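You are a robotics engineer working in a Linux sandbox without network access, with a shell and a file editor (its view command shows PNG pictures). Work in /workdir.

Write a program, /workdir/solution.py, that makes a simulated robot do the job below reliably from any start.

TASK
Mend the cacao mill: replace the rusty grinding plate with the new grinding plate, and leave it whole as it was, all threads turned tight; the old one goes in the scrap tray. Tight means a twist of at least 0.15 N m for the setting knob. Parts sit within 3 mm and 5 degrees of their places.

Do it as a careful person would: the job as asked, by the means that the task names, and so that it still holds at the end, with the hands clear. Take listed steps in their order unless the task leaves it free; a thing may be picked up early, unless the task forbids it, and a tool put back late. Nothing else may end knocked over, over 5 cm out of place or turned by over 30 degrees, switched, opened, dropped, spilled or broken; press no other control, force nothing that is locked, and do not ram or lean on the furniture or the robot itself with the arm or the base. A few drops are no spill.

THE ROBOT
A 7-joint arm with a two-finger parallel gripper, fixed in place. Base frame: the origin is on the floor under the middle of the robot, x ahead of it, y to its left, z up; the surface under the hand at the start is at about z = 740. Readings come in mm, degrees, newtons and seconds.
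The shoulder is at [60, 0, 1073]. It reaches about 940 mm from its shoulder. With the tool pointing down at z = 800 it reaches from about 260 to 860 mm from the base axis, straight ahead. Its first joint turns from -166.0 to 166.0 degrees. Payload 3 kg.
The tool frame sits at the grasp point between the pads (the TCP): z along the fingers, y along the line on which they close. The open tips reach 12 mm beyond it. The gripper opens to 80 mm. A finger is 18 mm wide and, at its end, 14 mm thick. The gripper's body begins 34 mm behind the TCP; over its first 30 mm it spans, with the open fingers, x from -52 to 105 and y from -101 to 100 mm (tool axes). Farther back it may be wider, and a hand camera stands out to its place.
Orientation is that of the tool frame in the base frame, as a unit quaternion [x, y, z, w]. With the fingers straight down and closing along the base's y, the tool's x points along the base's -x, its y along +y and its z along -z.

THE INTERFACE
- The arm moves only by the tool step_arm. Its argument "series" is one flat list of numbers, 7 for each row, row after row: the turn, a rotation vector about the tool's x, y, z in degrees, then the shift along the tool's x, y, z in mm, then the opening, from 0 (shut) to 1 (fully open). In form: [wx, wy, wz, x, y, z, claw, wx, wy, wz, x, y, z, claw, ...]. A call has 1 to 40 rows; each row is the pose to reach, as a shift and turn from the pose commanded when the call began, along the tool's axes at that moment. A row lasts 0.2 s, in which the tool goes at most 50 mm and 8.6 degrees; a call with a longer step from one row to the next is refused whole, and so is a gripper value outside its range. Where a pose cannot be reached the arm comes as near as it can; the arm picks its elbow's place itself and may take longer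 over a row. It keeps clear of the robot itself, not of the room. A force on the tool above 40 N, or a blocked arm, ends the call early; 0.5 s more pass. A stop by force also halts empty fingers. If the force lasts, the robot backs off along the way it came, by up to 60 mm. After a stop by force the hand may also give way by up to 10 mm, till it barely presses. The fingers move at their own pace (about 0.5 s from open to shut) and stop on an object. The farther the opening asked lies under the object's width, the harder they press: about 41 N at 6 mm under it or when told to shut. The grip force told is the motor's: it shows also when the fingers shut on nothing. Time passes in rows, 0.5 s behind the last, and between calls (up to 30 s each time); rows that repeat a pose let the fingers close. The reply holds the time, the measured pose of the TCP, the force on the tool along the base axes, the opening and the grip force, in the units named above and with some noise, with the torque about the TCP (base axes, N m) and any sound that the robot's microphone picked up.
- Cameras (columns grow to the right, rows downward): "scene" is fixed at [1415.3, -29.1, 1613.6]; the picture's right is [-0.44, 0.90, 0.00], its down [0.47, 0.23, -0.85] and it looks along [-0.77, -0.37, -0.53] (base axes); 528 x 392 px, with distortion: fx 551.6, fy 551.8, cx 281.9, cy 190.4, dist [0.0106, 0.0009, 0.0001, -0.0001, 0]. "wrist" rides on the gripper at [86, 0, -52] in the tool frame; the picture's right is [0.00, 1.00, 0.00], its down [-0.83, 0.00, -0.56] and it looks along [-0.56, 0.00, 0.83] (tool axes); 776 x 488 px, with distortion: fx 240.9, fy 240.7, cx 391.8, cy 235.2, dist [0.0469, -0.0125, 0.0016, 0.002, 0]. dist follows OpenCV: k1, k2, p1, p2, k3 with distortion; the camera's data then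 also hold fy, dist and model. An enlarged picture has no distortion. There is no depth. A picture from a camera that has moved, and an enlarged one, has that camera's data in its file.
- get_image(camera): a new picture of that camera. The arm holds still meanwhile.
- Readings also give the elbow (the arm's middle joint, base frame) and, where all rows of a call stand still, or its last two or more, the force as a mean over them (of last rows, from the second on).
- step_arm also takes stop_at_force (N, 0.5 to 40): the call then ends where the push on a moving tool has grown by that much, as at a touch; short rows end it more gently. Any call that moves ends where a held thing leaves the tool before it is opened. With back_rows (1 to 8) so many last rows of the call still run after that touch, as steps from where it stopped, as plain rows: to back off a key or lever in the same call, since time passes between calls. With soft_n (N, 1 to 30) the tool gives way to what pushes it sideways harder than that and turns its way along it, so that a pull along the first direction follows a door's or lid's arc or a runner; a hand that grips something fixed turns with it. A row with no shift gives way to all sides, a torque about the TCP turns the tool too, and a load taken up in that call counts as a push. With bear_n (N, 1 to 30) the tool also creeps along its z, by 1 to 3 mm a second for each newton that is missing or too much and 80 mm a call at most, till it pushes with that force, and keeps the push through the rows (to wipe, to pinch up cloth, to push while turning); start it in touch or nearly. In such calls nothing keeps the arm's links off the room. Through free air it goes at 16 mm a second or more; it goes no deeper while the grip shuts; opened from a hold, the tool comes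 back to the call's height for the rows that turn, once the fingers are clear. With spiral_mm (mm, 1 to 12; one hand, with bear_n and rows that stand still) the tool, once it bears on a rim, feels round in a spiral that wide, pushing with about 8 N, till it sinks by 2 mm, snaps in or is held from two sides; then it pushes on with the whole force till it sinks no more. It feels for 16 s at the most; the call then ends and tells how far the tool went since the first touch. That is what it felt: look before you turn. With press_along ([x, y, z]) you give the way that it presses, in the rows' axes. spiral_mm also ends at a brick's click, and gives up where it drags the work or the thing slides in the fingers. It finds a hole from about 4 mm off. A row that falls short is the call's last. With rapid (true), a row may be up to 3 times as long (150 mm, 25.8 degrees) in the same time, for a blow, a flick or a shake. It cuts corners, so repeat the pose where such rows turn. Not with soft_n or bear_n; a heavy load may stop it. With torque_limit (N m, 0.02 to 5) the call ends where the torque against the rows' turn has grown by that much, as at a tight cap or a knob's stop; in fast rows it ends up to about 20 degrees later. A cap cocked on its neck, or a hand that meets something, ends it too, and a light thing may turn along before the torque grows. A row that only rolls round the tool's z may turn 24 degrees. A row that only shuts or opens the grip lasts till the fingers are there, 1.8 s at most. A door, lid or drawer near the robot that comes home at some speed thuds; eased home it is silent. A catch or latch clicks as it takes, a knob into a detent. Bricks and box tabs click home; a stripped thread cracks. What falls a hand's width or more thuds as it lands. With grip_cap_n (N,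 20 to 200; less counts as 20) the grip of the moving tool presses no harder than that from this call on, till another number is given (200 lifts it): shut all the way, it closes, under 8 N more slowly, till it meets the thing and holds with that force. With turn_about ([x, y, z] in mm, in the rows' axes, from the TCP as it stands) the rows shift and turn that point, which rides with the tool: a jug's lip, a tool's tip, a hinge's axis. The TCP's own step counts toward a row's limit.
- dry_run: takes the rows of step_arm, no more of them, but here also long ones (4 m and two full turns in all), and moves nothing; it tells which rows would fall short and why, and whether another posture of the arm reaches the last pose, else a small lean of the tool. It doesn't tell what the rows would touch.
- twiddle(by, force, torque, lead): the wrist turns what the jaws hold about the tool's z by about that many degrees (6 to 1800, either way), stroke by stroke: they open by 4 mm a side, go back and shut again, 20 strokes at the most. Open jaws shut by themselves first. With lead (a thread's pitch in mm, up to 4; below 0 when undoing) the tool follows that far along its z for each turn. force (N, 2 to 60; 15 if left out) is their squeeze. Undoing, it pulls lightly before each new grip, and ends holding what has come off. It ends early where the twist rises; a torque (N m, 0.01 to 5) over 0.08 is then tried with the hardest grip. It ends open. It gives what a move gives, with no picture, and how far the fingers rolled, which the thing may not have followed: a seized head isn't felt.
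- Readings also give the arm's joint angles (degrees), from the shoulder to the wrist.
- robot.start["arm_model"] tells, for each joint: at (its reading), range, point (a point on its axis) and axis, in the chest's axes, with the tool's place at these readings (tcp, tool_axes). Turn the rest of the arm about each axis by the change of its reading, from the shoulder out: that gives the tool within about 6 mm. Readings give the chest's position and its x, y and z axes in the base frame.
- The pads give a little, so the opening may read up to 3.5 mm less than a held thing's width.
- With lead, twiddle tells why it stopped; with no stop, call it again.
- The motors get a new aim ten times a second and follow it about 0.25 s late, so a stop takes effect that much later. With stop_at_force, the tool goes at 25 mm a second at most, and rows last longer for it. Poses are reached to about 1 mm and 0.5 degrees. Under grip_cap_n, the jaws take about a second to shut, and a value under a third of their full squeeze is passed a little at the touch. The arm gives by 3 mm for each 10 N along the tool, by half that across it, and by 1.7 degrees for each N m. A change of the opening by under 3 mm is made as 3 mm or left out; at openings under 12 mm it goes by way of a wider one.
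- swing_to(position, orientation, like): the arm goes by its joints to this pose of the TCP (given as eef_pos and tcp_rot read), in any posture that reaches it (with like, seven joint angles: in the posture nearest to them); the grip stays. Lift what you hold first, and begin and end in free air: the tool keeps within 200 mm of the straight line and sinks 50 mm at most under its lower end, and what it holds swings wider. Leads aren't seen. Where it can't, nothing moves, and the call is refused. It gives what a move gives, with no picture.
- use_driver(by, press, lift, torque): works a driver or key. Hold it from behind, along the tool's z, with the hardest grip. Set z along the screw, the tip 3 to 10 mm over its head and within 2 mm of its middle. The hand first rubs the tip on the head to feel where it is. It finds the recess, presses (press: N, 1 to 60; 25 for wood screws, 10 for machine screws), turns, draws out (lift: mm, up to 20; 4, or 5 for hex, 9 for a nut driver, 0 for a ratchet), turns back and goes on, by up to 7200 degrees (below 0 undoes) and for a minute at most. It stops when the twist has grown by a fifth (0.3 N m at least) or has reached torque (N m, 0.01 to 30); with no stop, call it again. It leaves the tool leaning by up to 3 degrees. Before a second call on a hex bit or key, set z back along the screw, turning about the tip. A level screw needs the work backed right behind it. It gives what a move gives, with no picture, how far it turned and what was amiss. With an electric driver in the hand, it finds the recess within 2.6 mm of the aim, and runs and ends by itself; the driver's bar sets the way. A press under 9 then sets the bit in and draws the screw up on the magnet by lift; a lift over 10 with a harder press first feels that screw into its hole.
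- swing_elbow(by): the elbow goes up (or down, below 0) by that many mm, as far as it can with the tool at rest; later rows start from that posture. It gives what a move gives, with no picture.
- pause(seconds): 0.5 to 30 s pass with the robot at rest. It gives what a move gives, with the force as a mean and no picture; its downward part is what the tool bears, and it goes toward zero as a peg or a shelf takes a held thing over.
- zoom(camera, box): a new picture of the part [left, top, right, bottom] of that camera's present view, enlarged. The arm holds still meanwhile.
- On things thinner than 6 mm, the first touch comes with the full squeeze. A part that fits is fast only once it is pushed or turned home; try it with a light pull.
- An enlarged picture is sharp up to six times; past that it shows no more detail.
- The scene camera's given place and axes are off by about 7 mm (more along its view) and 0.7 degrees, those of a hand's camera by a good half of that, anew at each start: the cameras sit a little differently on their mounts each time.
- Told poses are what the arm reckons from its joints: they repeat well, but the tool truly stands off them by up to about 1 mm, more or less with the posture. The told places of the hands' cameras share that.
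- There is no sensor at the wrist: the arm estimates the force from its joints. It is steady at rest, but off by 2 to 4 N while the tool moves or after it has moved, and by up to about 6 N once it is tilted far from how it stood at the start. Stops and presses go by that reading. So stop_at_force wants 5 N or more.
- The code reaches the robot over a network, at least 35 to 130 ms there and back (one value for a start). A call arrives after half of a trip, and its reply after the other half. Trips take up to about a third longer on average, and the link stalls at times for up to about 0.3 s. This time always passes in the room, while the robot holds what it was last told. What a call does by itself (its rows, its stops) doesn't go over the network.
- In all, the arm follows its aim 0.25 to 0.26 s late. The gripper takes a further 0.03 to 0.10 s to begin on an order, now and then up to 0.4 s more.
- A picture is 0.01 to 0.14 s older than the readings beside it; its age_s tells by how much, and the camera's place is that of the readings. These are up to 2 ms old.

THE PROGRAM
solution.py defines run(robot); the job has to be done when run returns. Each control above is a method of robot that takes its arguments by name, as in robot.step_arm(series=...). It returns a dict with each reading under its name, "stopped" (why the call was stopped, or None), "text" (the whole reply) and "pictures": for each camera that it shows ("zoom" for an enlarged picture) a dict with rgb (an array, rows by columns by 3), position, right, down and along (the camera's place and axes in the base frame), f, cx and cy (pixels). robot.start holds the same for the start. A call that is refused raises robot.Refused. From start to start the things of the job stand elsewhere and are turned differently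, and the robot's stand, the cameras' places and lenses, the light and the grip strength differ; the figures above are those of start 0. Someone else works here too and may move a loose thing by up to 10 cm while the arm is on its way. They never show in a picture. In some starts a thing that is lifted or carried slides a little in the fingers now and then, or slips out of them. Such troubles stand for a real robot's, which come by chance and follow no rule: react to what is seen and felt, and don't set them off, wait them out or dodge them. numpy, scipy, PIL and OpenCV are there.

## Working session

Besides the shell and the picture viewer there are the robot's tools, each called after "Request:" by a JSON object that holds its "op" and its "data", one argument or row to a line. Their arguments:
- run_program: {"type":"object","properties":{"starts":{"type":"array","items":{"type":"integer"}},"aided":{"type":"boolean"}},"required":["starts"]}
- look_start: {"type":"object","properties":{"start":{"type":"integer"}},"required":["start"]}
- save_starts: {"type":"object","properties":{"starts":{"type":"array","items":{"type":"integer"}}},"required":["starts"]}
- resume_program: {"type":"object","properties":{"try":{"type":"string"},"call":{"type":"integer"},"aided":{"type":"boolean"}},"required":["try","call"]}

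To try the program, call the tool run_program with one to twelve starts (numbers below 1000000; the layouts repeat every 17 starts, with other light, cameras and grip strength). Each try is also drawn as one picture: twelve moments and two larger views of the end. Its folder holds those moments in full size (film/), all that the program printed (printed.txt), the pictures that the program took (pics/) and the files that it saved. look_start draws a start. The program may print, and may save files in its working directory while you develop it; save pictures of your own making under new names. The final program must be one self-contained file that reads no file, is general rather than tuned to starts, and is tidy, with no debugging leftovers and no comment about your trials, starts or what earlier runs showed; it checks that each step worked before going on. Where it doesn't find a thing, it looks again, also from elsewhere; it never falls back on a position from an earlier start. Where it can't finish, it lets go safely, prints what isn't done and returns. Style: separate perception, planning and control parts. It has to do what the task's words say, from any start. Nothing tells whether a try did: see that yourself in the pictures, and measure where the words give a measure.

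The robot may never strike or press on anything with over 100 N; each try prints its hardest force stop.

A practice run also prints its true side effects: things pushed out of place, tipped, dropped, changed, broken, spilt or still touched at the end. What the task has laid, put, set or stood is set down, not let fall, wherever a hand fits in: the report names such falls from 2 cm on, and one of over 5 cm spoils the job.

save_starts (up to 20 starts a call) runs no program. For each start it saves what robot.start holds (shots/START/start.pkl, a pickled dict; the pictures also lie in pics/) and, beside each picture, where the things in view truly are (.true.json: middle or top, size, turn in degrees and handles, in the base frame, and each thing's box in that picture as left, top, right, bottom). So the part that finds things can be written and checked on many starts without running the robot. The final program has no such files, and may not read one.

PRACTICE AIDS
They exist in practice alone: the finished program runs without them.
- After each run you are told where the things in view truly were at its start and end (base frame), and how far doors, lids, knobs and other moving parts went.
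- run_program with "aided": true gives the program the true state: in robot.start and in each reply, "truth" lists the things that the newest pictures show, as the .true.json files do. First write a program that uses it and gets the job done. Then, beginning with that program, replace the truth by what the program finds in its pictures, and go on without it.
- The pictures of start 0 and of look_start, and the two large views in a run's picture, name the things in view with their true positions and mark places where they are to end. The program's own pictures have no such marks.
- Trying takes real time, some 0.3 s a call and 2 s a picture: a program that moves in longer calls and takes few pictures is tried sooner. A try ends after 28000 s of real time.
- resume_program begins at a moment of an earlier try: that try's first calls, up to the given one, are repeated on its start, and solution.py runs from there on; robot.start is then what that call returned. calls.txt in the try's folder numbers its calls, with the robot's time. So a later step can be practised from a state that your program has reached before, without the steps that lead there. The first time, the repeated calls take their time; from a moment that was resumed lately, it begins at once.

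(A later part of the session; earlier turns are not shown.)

```bash
cd /workdir && cat dev/src/50_task.py
```

```text
# =================================================================================================
# The job
# =================================================================================================

class Job:
    """Takes the mill apart and puts it together again, checking each step."""

    TRIES = 8
    KNOB_TWIST = 0.3        # twice what counts as tight
    KNOB_SQUEEZE = 30.0
    DRAG = 1.6              # how far the tightening knob takes the crank round with it

    def __init__(self, robot):
        self.robot, self.bench, self.arm = robot, Bench(), Arm(robot)
        self.kinematics = Kinematics(robot.start)
        self.planner = Planner(self.kinematics, self.bench)
        self.eyes = Eyes(robot, self.arm, self.bench)
        self.lost = None    # a part that has to be looked for before anything else
        self.swings = itertools.cycle((None, 0, 45, -90, 135, -180))
        self.steps = [
            ("find the mill, the tray and the new plate", self.survey),
            ("unscrew the setting knob", lambda: self.take_off(KNOB)),
            ("take off the crank", lambda: self.take_off(CRANK)),
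            ("take off the runner and hopper", lambda: self.take_off(RUNNER)),
            ("put the rusty plate in the scrap tray", self.scrap),
            ("fit the new plate", lambda: self.put_on(NEW_PLATE)),
            ("fit the runner and hopper", self.fit_runner),
            ("fit the crank", lambda: self.put_on(CRANK)),
            ("screw the setting knob tight", self.screw_on),
            ("see that the rusty plate is still in the tray", self.review),
        ]

    def mend(self):
        while self.steps:
            name, step = self.steps[0]
            self.persist(step)
            print("Done:", name)
            del self.steps[0]

    def persist(self, step):
        """Takes a step up again, from what is then seen, after a slip or another setback."""
        for _ in range(self.TRIES):
            try:
                self.recover()
                return step()
            except (Trouble, self.robot.Refused) as trouble:
                print("Setback:", trouble)
                if isinstance(trouble, Slipped):
                    self.lose(trouble.part, trouble.pose)
                elif not self.arm.held:
                    self.lost = self.lost or next(iter(self.bench.fallen), None)
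                self.back_off()
        raise Trouble("too many setbacks")

    def lose(self, part, pose):
        """Notes that a part has left the fingers at a pose, and has to be looked for."""
        self.bench.note(part, self.bench.rests(part, Pose.level(pose.p, pose.yaw))[0])
        self.bench.fallen.add(part)
        self.lost = part

    def recover(self):
        """Looks for the part that has been lost from sight, if there is one."""
        if self.lost:
            self.find(self.lost)
            self.lost = None

    def give_up(self):
        """Sets down what is held, on a free spot or else right below, and takes the hand clear."""
        for action in (self.park, self.let_go):
                if self.arm.held:
                    action()
            self.back_off()

    # --- The steps ---

    def survey(self):
        bench, eyes = self.bench, self.eyes
        eyes.mount = Pose()
        self.sight_mill()
        self.close_in()
        views = self.calibrate()
        self.overlook()
        views.append(eyes.wide())
        self.note_mill(views[-1], bench.where[STAND])
        bench.board = board_edges(views, bench.where[STAND])
        self.note_crank()
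        self.find(TRAY)
        self.find(NEW_PLATE)

    def take_off(self, part):
        self.fetch(part)
        self.park()

    def scrap(self):
        """Lays the rusty plate in the tray, which is looked at again from right above it."""
        arm, bench = self.arm, self.bench
        if bench.lies_in_tray(OLD_PLATE):
            return
        self.fetch(OLD_PLATE)
        for _ in range(4):
            tray = bench.where[TRAY]
            place = self.planner.tray_place(arm.pose, arm.hold)
            if place is None:
                self.park()
                raise Trouble("the rusty plate needs a new grip to reach the tray")
            self.carry(place)
            self.keep_track(TRAY, slack=12)
            if tray.is_near(bench.where[TRAY], 8, 8):
                self.set_down(place.shifted(bench.where[TRAY].p - tray.p), TRAY_OPENING)
                break
        if not bench.lies_in_tray(OLD_PLATE):
            raise Trouble("the rusty plate does not lie in the tray")

    def put_on(self, part):
        bench = self.bench
        if not bench.is_seated(part):
            self.fetch(part, bench.seats(part))
            self.release(part, self.insert(part))
        if not bench.is_seated(part):
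            raise Trouble(f"the {part.name} does not sit in its place")

    def fit_runner(self):
        """Puts the runner on, and sees to it that the hopper sits straight on it."""
        arm, bench = self.arm, self.bench
        for attempt in range(self.TRIES):
            if arm.held:
                self.put_on(RUNNER)
            elif RUNNER in bench.fallen or bench.where[RUNNER].tilt > UPRIGHT:
                self.take_off(RUNNER)
            hopper, runner = self.sight_hopper(), bench.where[RUNNER]
            leeway = 2.5 if attempt or bench.on_spindle(runner) else 1.5
            if hopper.tilt < 4 and apart(hopper.p, runner.p) < leeway:
                if bench.is_seated(RUNNER):
                    return
                self.put_on(RUNNER)
            elif bench.on_spindle(runner):
                self.take_off(RUNNER)
            else:
                self.straighten(hopper)
        raise Trouble("the hopper sits askew")

    def screw_on(self):
        arm, bench = self.arm, self.bench
        self.fetch(KNOB, bench.seats(KNOB))
        at = self.insert(KNOB)
        arm.jaws(KNOB.opening)
        bench.note(KNOB, at)
        tight = self.turn_knob(1, until="torque asked", torque=self.KNOB_TWIST)
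        self.release(KNOB, bench.where[KNOB])
        if not (tight and bench.is_seated(KNOB)):
            raise Trouble("the setting knob did not screw home")

    def review(self):
        """Sees that the rusty plate has not been moved out of the tray, and ends clear of all."""
        if not self.arm.held:
            self.overlook()
            self.keep_track(TRAY, slack=12)
            self.keep_track(OLD_PLATE)
        self.scrap()
        self.overlook()

    # --- Looking ---

    def sight_mill(self):
        """Finds the mill roughly: with the fixed camera, or else with the hand looking about."""
        level = self.bench.level
        centres = grid(level * UP, 1000, 12)
        for swing in itertools.islice(self.swings, 6):
            if swing:
                ahead = np.clip(self.kinematics.bearing(self.arm.pose.p) + swing, -140, 140)
                self.travel(Pose.hand(520 * heading(ahead) + (level + 430) * UP, ahead, -20))
            view = self.eyes.scene() if swing is None else self.eyes.wide()
            mill = spot_mill(view, centres)
            if mill:
                return self.note_mill(view, mill)
        raise Trouble("the mill is not in sight")

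    def close_in(self):
        """Looks at the mill from side after side, till it and the leaflet are made out."""
        bench, eyes = self.bench, self.eyes
        used, seen = [], False
        while len(used) < 5 and not (seen and LEAFLET in bench.where):
            used.append(self.overlook(used))
            view = eyes.wide()
            mill = spot_mill(view, grid(bench.where[STAND].p, 200, 6), least=0.25)
            if mill:
                self.note_mill(view, mill)
                eyes.cast = view.cast
                seen = eyes.confirm(STAND, slack=12)
        if not seen:
            raise Trouble("the mill is not where it seemed to be")

    def note_mill(self, view, mill):
        """Notes the mill with all its parts, and the leaflet beside it, as a picture shows them."""
        bench = self.bench
        view.cast = colour_cast(view, mill)
        bench.note(STAND, mill)
        bench.crank_turn = spot_crank_turn(view, mill)
        bench.where.pop(RUNNER, None)
        for part in (OLD_PLATE, RUNNER, CRANK, KNOB):
            bench.note(part, bench.seats(part)[0])
        self.eyes.note(LEAFLET, spot_leaflet(view, mill, bench.where.get(LEAFLET)))

    def note_crank(self):
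        """Measures how the crank stands, so that it can be left the same way."""
        bench = self.bench
        self.find(CRANK)
        bench.crank_turn = bench.where[CRANK].yaw - bench.where[STAND].yaw
        if abs(wrap(bench.crank_turn, 90)) < 3:     # square with the stand, as far as can be seen
            bench.crank_turn -= wrap(bench.crank_turn, 90)
        bench.note(RUNNER, bench.seats(RUNNER)[0])
        bench.crank_turn += self.DRAG

    def overlook(self, used=()):
        """Goes to where the whole board is in sight, and gives that pose."""
        leaflet = self.bench.where.get(LEAFLET)
        [pose] = self.planner.viewpoints(
            self.bench.where[STAND].p, 430, 1, self.arm.pose, used, leans=(-20, -10, 0),
            facing=leaflet.yaw - 90 if leaflet else None)
        self.travel(pose)
        return pose

    def calibrate(self):
        """Finds how the hand's camera truly sits.  Gives the wide views taken on the way."""
        bench, eyes = self.bench, self.eyes
        stand, close, wide = bench.where[STAND], [], []
        for pose in self.planner.viewpoints(stand.p, 270, 4, self.arm.pose):
            self.travel(pose)
            wide.append(eyes.wide())
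            close.append(eyes.close(STAND, stand, 10))
        mount, stand, support = fit_mount(close, stand, bench.obstacles(ignore=(STAND,)))
        if support < 0.5:
            raise Trouble("the views of the mill's stand don't agree")
        eyes.mount, bench.level = mount, stand.p[2]
        bench.note(STAND, stand)
        for view in wide:
            view.camera = view.camera @ mount
        return wide

    def keep_track(self, thing, **options):
        if not self.eyes.confirm(thing, **options):
            self.find(thing)

    def check_mill(self):
        """Looks where the mill is.  Where the held crank hides the stand, the hopper tells."""
        if self.eyes.confirm(STAND):
            return
        hopper = self.arm.held is CRANK and self.eyes.hopper(self.bench.where[RUNNER])
        if not hopper or apart(hopper.p, self.bench.where[STAND].p) > 4:
            self.find(STAND)

    def sight_hopper(self):
        """The hopper's pose, from a close look at it and the runner."""
        arm, bench, used = self.arm, self.bench, []
        for attempt in range(3):
            if attempt or apart(arm.pose.p, bench.where[RUNNER].p) > 30:
                rim = bench.where[RUNNER] @ (0, 0, HOPPER.grip_height)
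                used += self.planner.viewpoints(rim, 170, 1, arm.pose, used)
                self.travel(used[-1])
            self.keep_track(RUNNER)
            hopper = self.eyes.hopper(bench.where[RUNNER])
            if hopper:
                return hopper
        raise Trouble("the hopper is not on the runner")

    def find(self, thing):
        """Looks for a thing where it was last, then all over the board: from here and elsewhere."""
        arm, bench = self.arm, self.bench
        everywhere = (bench.where[STAND].p, 560)
        looks = [(*everywhere, None)]       # centre, radius, and the distance to look from
        if thing in bench.where:
            last_place = np.r_[bench.where[thing].p[:2], bench.level]
            near = (last_place, 230 if thing in bench.fallen else 170)
            looks = [(*near, None), (*near, 260), (*near, 260)]
        used, loaded = [arm.pose], arm.held is not None
        for centre, radius, distance in looks + [(*everywhere, 430)] * 4:
            if distance:
                distance += 50 if loaded else 0
                with contextlib.suppress(NoWay):
                    used += self.planner.viewpoints(centre, distance, 1, arm.pose, used,
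                                                    loaded=loaded)
                    self.travel(used[-1])
            if self.eyes.search(thing, centre, radius):
                return
        if thing.blobs:
            bench.fallen.add(thing)
        raise Trouble(f"the {thing.name} is not to be found")

    # --- Moving about ---

    @property
    def hand_yaw(self):
        """The hand's yaw, counted along the last joint's travel."""
        about = self.kinematics.bearing(self.arm.pose.p) - self.arm.joints[6]
        return about + wrap(self.arm.aim.hand_angles[0] - about)

    def travel(self, goal):
        arm = self.arm
        balls = hand_balls(max(arm.opening, arm.aim_opening))
        if arm.held:
            load = np.array(arm.held.balls, float)
            balls = np.vstack([balls, np.c_[arm.hold @ load[:, :3], load[:, 3]]])
        if not arm.follow(self.planner.route(arm.aim, self.hand_yaw, goal, balls) + [goal]):
            raise Trouble(f"the arm did not get through ({arm.stopped or 'it fell short'})")
        if self.planner.elbow_sags(arm.joints, goal):
            arm.raise_elbow()

    def carry(self, place):
        """Brings the held part over a place."""
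        hand = place @ self.arm.hold.inverse()
        self.travel(hand.raised(self.bench.headroom(self.arm.held, place)))

    def back_off(self):
        """Takes the hand straight up, clear of the spindle and of what lies on the board."""
        arm, bench = self.arm, self.bench
        if not arm.held:
            arm.jaws(max(arm.opening, TRAY_OPENING))
        lowest = (arm.pose @ arm.hold).p[2] if arm.held else arm.pose.p[2] - 15
        near_mill = STAND in bench.where and apart(arm.pose.p, bench.where[STAND].p) < 70
        clear = bench.level + (SPINDLE_TOP + 25 if near_mill else 60)
        try:
            arm.rise(max(clear - lowest, 0), step=8)
        except Slipped as slip:
            self.lose(slip.part, slip.pose)
            self.back_off()

    # --- Taking parts up ---

    def fetch(self, part, seats=()):
        """Gets a part into the fingers; with `seats`, in a grip that lets it go onto one."""
        arm, bench = self.arm, self.bench
        for _ in range(10):
            if arm.held:
                return
            if bench.is_toppled(part):
                self.stand_up()
                continue
            at = bench.where[part]
            at_mill = seats or bench.on_spindle(at)
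            grip = self.planner.grip(part, arm.pose, seats) if at_mill else None
            if grip:
                if self.approach(part, grip, part.opening):
                    self.lift(part)
            elif self.approach(part, self.planner.any_grip(part, at), part.opening - 10):
                self.lift(part)
                if seats:
                    self.park()
        raise Trouble(f"the {part.name} could not be taken")

    def approach(self, part, grip, opening):
        """Brings the open fingers round a part.  Tells whether it lay where it was expected."""
        arm, bench = self.arm, self.bench
        above = grip.raised(bench.headroom(part, bench.where[part]))
        arm.aim_opening = opening
        self.travel(above)
        grip = self.correct_grip(part, grip, above, any_turn=True)
        if grip is None:
            return False
        arm.line(grip.raised(25))
        if not arm.feel(grip, 3) and arm.height_over(grip) > 3:
            if not bench.is_toppled(part) or arm.height_over(grip) > 12:
                raise Trouble(f"something keeps the fingers from the {part.name}")
            grip = grip.raised(arm.height_over(grip) + 2)   # the hopper is wide enough for that
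        arm.settle(grip)
        if part not in bench.fallen:
            grip = self.correct_grip(part, grip, above)
            if grip is None:
                return False
            arm.settle(grip)
        return True

    def correct_grip(self, part, grip, above, any_turn=False):
        """The grip, shifted to where the part is seen now; None if it has to be planned anew."""
        bench, before = self.bench, self.bench.where[part]
        if not self.eyes.confirm(part, any_turn=any_turn):
            self.arm.line(above)
            if bench.on_spindle(before):
                self.keep_track(STAND)
            self.find(part)
            return None
        motion = bench.where[part] @ before.inverse()
        if grip.distance_to(motion @ grip) > 5 or before.angle_to(bench.where[part]) > 8:
            self.arm.line(above)
            return None
        yaw, lean, _ = grip.hand_angles
        return Pose.hand(motion @ grip.p, yaw + motion.yaw, lean)

    def lift(self, part):
        """Shuts the fingers on a part, unscrews it if need be, and raises it clear."""
        arm, bench = self.arm, self.bench
        at = bench.where[part]
        hold = arm.aim.inverse() @ at
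        if part is KNOB and bench.on_spindle(at):
            if not self.turn_knob(-1, until="come off"):
                raise Trouble("the setting knob does not come off")
            at = arm.pose @ hold
        arm.shut()
        if not 0.7 * part.width < arm.opening < part.width + 4.5:
            self.lost = part
            raise Trouble(f"the fingers did not get hold of the {part.name}")
        arm.held, arm.hold = part, hold
        bench.take(part)
        arm.rise(bench.headroom(part, at), step=7)
        self.check_hold()

    def check_hold(self):
        """Looks how the part sits in the fingers.  Tells whether that could be seen."""
        hold = self.eyes.held_part()
        self.arm.hold = hold or self.arm.hold
        return hold is not None

    def turn_knob(self, way, until, **options):
        """Screws the knob on (1) or off (-1), a turn at a time, centring on it before each.

        Tells whether the turning came to the end that is named by `until`.
        """
        arm, bench = self.arm, self.bench
        yaw = self.kinematics.middle_yaw(bench.where[KNOB].p) + 85 * way
        for _ in range(14):
            arm.jaws(KNOB.opening)
            arm.line(Pose.hand(bench.where[KNOB] @ (0, 0, KNOB.grip_height), self.hand_yaw))
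            arm.roll(yaw - self.hand_yaw)
            if not self.eyes.confirm(KNOB):
                self.lost = KNOB
                raise Trouble("the setting knob is out of sight")
            arm.settle(Pose.hand(bench.where[KNOB] @ (0, 0, KNOB.grip_height), yaw))
            before = arm.pose
            why = arm.twiddle(by=360 * way, lead=THREAD_PITCH * way, force=self.KNOB_SQUEEZE,
                              **options)
            bench.note(KNOB, bench.where[KNOB].raised(arm.height_over(before)))
            if until in why:
                return True
        return False

    # --- Putting the runner and hopper right ---

    def stand_up(self):
        """Swings the toppled runner back onto its foot, by its hopper."""
        arm, bench = self.arm, self.bench
        grip, angle = self.planner.righting(bench.where[RUNNER])
        if self.approach(RUNNER, grip, FULL_OPENING):
            arm.jaws(HOPPER.width - 4)
            swing = self.planner.swing(bench.where[RUNNER], arm.aim, angle, 36)
            arm.follow(swing, stop_at_force=20)
            arm.feel(arm.aim.raised(-20))
            arm.jaws(FULL_OPENING)
            self.lose(RUNNER, arm.pose)
            arm.rise(Bench.HOVER)
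            self.recover()

    def straighten(self, hopper):
        """Lifts the hopper off the collar of the parked runner and lowers it onto it squarely."""
        arm, runner = self.arm, self.bench.where[RUNNER]
        grip = self.planner.any_grip(HOPPER, hopper)
        arm.aim_opening = FULL_OPENING
        self.travel(grip.raised(Bench.HOVER))
        if not arm.feel(grip, 3):
            raise Trouble("something keeps the fingers from the hopper")
        arm.jaws(HOPPER.width - 4)
        arm.rise(10, step=3)
        hopper = self.eyes.hopper(runner.raised(10)) or hopper.raised(10)
        home = Pose.level(runner.p, hopper.yaw) @ hopper.inverse() @ arm.pose
        arm.settle(home.raised(10))
        arm.feel(home.raised(-3))
        arm.jaws(FULL_OPENING)
        arm.rise(Bench.HOVER)

    # --- Setting parts down ---

    def park(self):
        """Stands the held part on a free spot of the board."""
        arm, taken = self.arm, []
        for _ in range(4):
            place = self.planner.parking(arm.held, arm.pose, arm.hold, taken)
            self.carry(place)
            if self.eyes.is_bare(arm.held, place):
                return self.set_down(place)
            taken.append(place)
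        raise Trouble(f"no free place for the {arm.held.name}")

    def set_down(self, place, opening=None):
        """Lowers the held part till it touches, and lets go."""
        arm = self.arm
        doubt = 6 if self.check_hold() and place.tilt < 1 else 30
        hand = place @ arm.hold.inverse()
        arm.line(hand.raised(doubt + 4))
        if arm.feel(hand.raised(-16)) or arm.height_over(hand) > doubt:
            raise Trouble(f"the {arm.held.name} did not touch down where it should")
        self.release(arm.held, place, opening)

    def let_go(self):
        """Lowers the held part onto whatever is under it."""
        arm = self.arm
        arm.feel(arm.aim.raised(self.bench.level - 20 - arm.pose.p[2]), 4)
        arm.jaws(arm.held.opening)

    def release(self, part, place, opening=None):
        """Lets go of the part that stands at `place`, rises, and looks at it."""
        arm, bench = self.arm, self.bench
        arm.jaws(opening or part.opening - 4)
        bench.note(part, place)
        arm.rise(bench.headroom(part, place))
        if place.tilt > 1:
            self.lose(part, place)
        elif not self.eyes.confirm(part, any_turn=True):
            self.lost = part
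        self.recover()

    def insert(self, part):
        """Threads the held part onto the spindle, down to its seat.  Gives its pose there."""
        arm, bench = self.arm, self.bench
        short, leeway = (KNOB_THREAD, 4.5) if part is KNOB else (0, 2)
        for twist in (0, 0, 4, -4):
            seat = self.aim_at_spindle(part).raised(short).spun(twist)
            hand = seat @ arm.hold.inverse()
            arm.settle(hand.raised(bench.level + SPINDLE_TOP + 3 - seat.p[2]))
            arm.feel(hand.raised(-5), 2.5)
            for _ in range(3):
                if arm.height_over(hand) > leeway:
                    arm.spiral(3)
            if arm.height_over(hand) <= leeway:
                return seat
            arm.rise(bench.level + SPINDLE_TOP + 25 - (arm.pose @ arm.hold).p[2], step=8)
        self.park()
        raise Trouble(f"the {part.name} does not go onto its seat")

    def aim_at_spindle(self, part):
        """Brings the held part over the spindle and looks at both.  Gives the seat to go for."""
        arm, bench = self.arm, self.bench
        seat, stand = self.planner.seat(part, arm.pose, arm.hold), bench.where[STAND]
        for attempt in range(4):
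            if seat is None:
                break
            self.carry(seat)
            if attempt == 0:
                self.check_mill()
            if stand.is_near(bench.where[STAND], 1, 1):
                bench.note(STAND, stand)    # it has not moved, and was measured better before
            if not self.check_hold():
                break
            seat = self.planner.seat(part, arm.pose, arm.hold)
            if seat and arm.pose.is_near(seat @ arm.hold.inverse(), 8, 6):
                return seat
        self.park()
        raise Trouble(f"the {part.name} needs a new grip")


def run(robot):
    job = Job(robot)
    try:
        job.mend()
    except Exception as trouble:    # whatever it is, the hand must not stay loaded
        print("Stopped:", trouble)
        job.give_up()
        print("Not done:", "; ".join(name for name, _ in job.steps))
```

```bash
cd /workdir && cat dev/src/40_control.py; ls runs/065_start615/pics | grep png | tail -40 | tr '\n' ' '; echo; head -5 runs/065_start615/calls.txt
```

```text
# =================================================================================================
# Control
# =================================================================================================

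class Arm:
    """Moves the tool and works the fingers, and keeps the newest readings."""

    TOUCH, BEARING = 5.0, 8.0       # forces

    def __init__(self, robot):
        self.robot = robot
        self.held = self.hold = None    # the part in the fingers, and its pose in the tool frame
        self.read(robot.start)
        self.aim, self.aim_opening = self.pose, FULL_OPENING    # what is commanded

    def read(self, reply):
        self.pose = Pose.of_tool(reply)
        self.joints = np.array(reply["joint angles"], float)
        self.force = np.array(reply.get("mean force") or reply["ft_force"], float)
        self.opening = reply["opening"]
        self.stopped = reply["stopped"]
        if self.held and self.opening < 0.6 * self.held.width:
            part, self.held, self.aim = self.held, None, self.pose
            raise Slipped(part, self.pose @ self.hold)

    def follow(self, poses, **options):
        """Runs through the poses, one for a row.  Tells whether the last one was reached."""
        while poses:
            rows = self.rows(poses[:40])
            self.read(self.robot.step_arm(series=np.ravel(rows).tolist(), **options))
            self.aim, poses = poses[len(rows) - 1], poses[len(rows):]
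            if self.stopped or self.aim.distance_to(self.pose) > 8:
                self.aim = self.pose
                return False
            # Rows count from the commanded pose, which is not told: in free air, the measured
            # one keeps the reckoning of it from drifting.
            if np.linalg.norm(self.force) < 7 and not options:
                self.aim = self.aim.toward(self.pose, 0.3)
        return True

    def rows(self, poses):
        """The rows for as many of the poses as one call can take."""
        back, claw, rows = self.aim.inverse(), np.clip(self.aim_opening / FULL_OPENING, 0, 1), []
        for pose in poses:
            change = back @ pose
            twist = Rotation.from_matrix(change.R).as_rotvec(degrees=True)
            if rows and np.linalg.norm(twist) > 120:
                break
            rows.append([*twist, *change.p, claw])
        return rows

    def line(self, goal, step=12.0, **options):
        """A straight move, `step` mm for a row."""
        count = math.ceil(max(1, self.aim.distance_to(goal) / step, self.aim.angle_to(goal) / 5))
        poses = [self.aim.toward(goal, (k + 1) / count) for k in range(count)]
        return self.follow(poses + [goal], **options)

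    def rise(self, by, step=12.0):
        self.line(self.aim.raised(by), step)

    def settle(self, goal):
        """Trims the aim till the measured pose is at the goal."""
        for _ in range(5):
            self.line(goal)
            if goal.distance_to(self.pose) < 0.45 and goal.angle_to(self.pose) < 0.3:
                break

    def feel(self, goal, step=2.0):
        """Moves toward the goal till something is in the way.  Tells whether it got there."""
        for _ in range(8):
            before = self.pose
            if self.line(goal, step, stop_at_force=self.TOUCH):
                return True
            if before.distance_to(self.pose) < 1.0:     # else the force reading may have wandered
                break
        return False

    def height_over(self, pose):
        return self.pose.p[2] - pose.p[2]

    def spiral(self, width):
        """Presses straight down and feels round for a hole."""
        down = (self.aim.R.T @ -UP).tolist()
        self.follow([self.aim] * 10, bear_n=self.BEARING, spiral_mm=width, press_along=down)
        self.aim = self.pose

    def roll(self, by):
        """Turns the upright hand about its own axis, anticlockwise as seen from above."""
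        count = math.ceil(abs(by) / 20) + 1
        poses = [self.aim.spun(-by * (k + 1) / count) for k in range(count)]
        self.follow(poses + poses[-1:])

    def raise_elbow(self):
        with contextlib.suppress(self.robot.Refused):
            self.read(self.robot.swing_elbow(by=60))

    def jaws(self, opening):
        """Sets the fingers that wide, which lets go of what they held."""
        self.held, self.aim_opening = None, opening
        self.follow([self.aim] * 4)

    def shut(self):
        self.jaws(0.0)

    def twiddle(self, **options):
        """Turns what is between the fingers, stroke by stroke.  Tells why it ended early."""
        reply = self.robot.twiddle(**options)
        self.read(reply)
        self.aim = self.pose
        self.aim_opening = 0.0 if reply["finger_force"] > 5 else self.opening
        return self.stopped or ""


222_zoom.png 227_zoom.png 236_zoom.png 238_zoom.png 239_zoom.png 247_zoom.png 249_zoom.png 250_zoom.png 256_zoom.png 263_zoom.png 264_zoom.png 267_zoom.png 271_zoom.png 275_zoom.png 277_zoom.png 278_zoom.png 286_zoom.png 287_zoom.png 288_zoom.png 290_zoom.png 298_zoom.png 307_zoom.png 309_zoom.png 310_zoom.png 320_zoom.png 323_zoom.png 331_zoom.png 339_zoom.png 341_zoom.png 342_zoom.png 352_zoom.png 363_zoom.png 374_zoom.png 386_zoom.png 397_zoom.png 405_zoom.png 416_zoom.png 426_zoom.png 428_zoom.png 429_zoom.png 
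1 0.1 s get_image
2 9.8 s step_arm
3 9.9 s get_image
4 14.1 s zoom
5 18.9 s step_arm
```

```bash
cd /workdir && sed -n 255,345p runs/065_start615/calls.txt | tr '\n' ';'; echo; grep -n "def hopper" -A28 dev/src/20_perception.py; cat dev/mont.py; sed -n 1,60p dev/hop.py
```

```text
255 565.1 s zoom;256 566.0 s zoom;257 566.2 s zoom;258 570.9 s step_arm;259 571.1 s zoom;260 575.1 s step_arm;261 577.7 s step_arm;262 578.7 s step_arm;263 579.8 s step_arm;264 580.8 s step_arm;265 581.8 s step_arm;266 582.8 s step_arm;267 583.0 s zoom;268 584.1 s step_arm;269 585.1 s step_arm;270 586.2 s step_arm;271 587.2 s step_arm;272 588.2 s step_arm;273 589.9 s step_arm;274 592.3 s step_arm;275 592.4 s zoom;276 596.2 s step_arm;277 596.3 s zoom;278 596.6 s zoom;279 598.0 s step_arm;280 599.0 s step_arm;281 600.0 s step_arm;282 601.0 s step_arm;283 602.1 s step_arm;284 606.0 s step_arm;285 607.2 s step_arm;286 608.8 s step_arm;287 610.5 s step_arm;288 610.6 s zoom;289 617.7 s step_arm;290 617.8 s zoom;291 619.2 s step_arm;292 621.9 s step_arm;293 622.9 s step_arm;294 623.9 s step_arm;295 625.0 s step_arm;296 626.0 s step_arm;297 627.1 s step_arm;298 627.2 s zoom;299 628.4 s step_arm;300 629.4 s step_arm;301 630.5 s step_arm;302 631.5 s step_arm;303 632.5 s step_arm;304 634.2 s step_arm;305 636.4 s step_arm;306 636.5 s zoom;307 640.3 s step_arm;308 640.5 s zoom;309 640.8 s zoom;310 642.4 s step_arm;311 643.5 s step_arm;312 645.4 s step_arm;313 646.5 s step_arm;314 648.3 s step_arm;315 649.7 s step_arm;316 650.7 s step_arm;317 652.8 s step_arm;318 652.9 s zoom;319 654.1 s step_arm;320 655.2 s step_arm;321 656.2 s step_arm;322 657.2 s step_arm;323 658.3 s step_arm;324 676.6 s twiddle;325 678.2 s step_arm;326 679.2 s step_arm;327 681.0 s step_arm;328 682.7 s step_arm;329 682.8 s zoom;330 684.0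 s step_arm;331 685.1 s step_arm;332 686.1 s step_arm;333 687.1 s step_arm;334 705.9 s twiddle;335 707.5 s step_arm;336 708.6 s step_arm;337 710.6 s step_arm;338 712.2 s step_arm;339 712.4 s zoom;340 713.6 s step_arm;341 714.6 s step_arm;342 715.6 s step_arm;343 716.6 s step_arm;344 717.7 s step_arm;345 735.9 s twiddle;
528:    def hopper(self, about):
529-        """The hopper's pose, straight or cocked on the runner's collar; or None."""
530-        return self.measure(HOPPER, [about] + [about @ cocked for cocked in COCKED], 4)
531-
532-    def held_part(self):
533-        """How the held part sits in the fingers now, or None if that can't be made out."""
534-        part, hold = self.arm.held, self.arm.hold
535-        view = self.close(part, self.arm.pose @ hold, 8)
536-        back, others = (self.told @ self.mount).inverse(), self.bench.obstacles()
537-
538-        def slid(x):
539-            return Pose().nudged((*x[:3], 0, x[3], 0)) @ hold.spun(x[4])
540-
541-        def fitted(pitch):
542-            spread = (6, 1.5, 6, pitch, 3 if part in PLATES else 0)
543-            return Fit([(view, part, others, lambda x: back @ slid(x))], spread, reach=12)
544-
545-        straight, pitched = fitted(0), fitted(14)
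546-        fit = pitched if pitched.support > straight.support + 0.04 else straight
547-        centred = fit.unknowns * (1, 0, 1, 1, 1)    # the fingers keep it in their middle
548-        return slid(centred) if fit.support > self.SURE else None
549-
550-    def is_bare(self, part, pose):
551-        """Whether the board is free where the part is to stand."""
552-        bench, view = self.bench, self.wide()
553-        points = np.vstack([grid(pose @ (x, y, 0), radius + 15, 5)
554-                            for x, y, radius in part.footprint])
555-        wood, shown = view.shows_wood(points[None], 0.15)
556-        shown &= ~view.hides(points, bench.obstacles()) & (bench.margins(points).min(axis=-1) > 6)
import sys
from PIL import Image, ImageDraw
out=sys.argv[1]; cols=int(sys.argv[2]); sc=float(sys.argv[3]); ims=[Image.open(f).convert('RGB') for f in sys.argv[4:]]
ims=[i.resize((int(i.width*sc),int(i.height*sc)),Image.LANCZOS) for i in ims]
w=max(i.width for i in ims); h=max(i.height for i in ims)
M=Image.new('RGB',(w*cols,h*((len(ims)+cols-1)//cols)))
for k,i in enumerate(ims):
    M.paste(i,((k%cols)*w,(k//cols)*h)); ImageDraw.Draw(M).text(((k%cols)*w+3,(k//cols)*h+3),sys.argv[4+k].split('/')[-1],fill=(255,0,255))
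M.save(out)
import glob,pickle,sys,numpy as np
for pat in sys.argv[1:]:
  for d in sorted(glob.glob(f'/workdir/runs/{pat}*')):
    L=pickle.load(open(d+'/log.pkl','rb')); seq=[]
    for e in L[8:]:
        T=e['truth']
        if 'copper hopper' not in T: continue
        r,h=np.array(T['mill runner']['centre']),np.array(T['copper hopper']['centre'])
        s=tuple((h-r)[:2].astype(int).tolist())
        if not seq or seq[-1][0]!=s: seq.append((s,e['tag']+('H' if e['held'] and e['held'][0]=='runner' else '')))
    print(d[-3:],' '.join('%d,%d(%s)'%(*x[0],x[1]) for x in seq))
```

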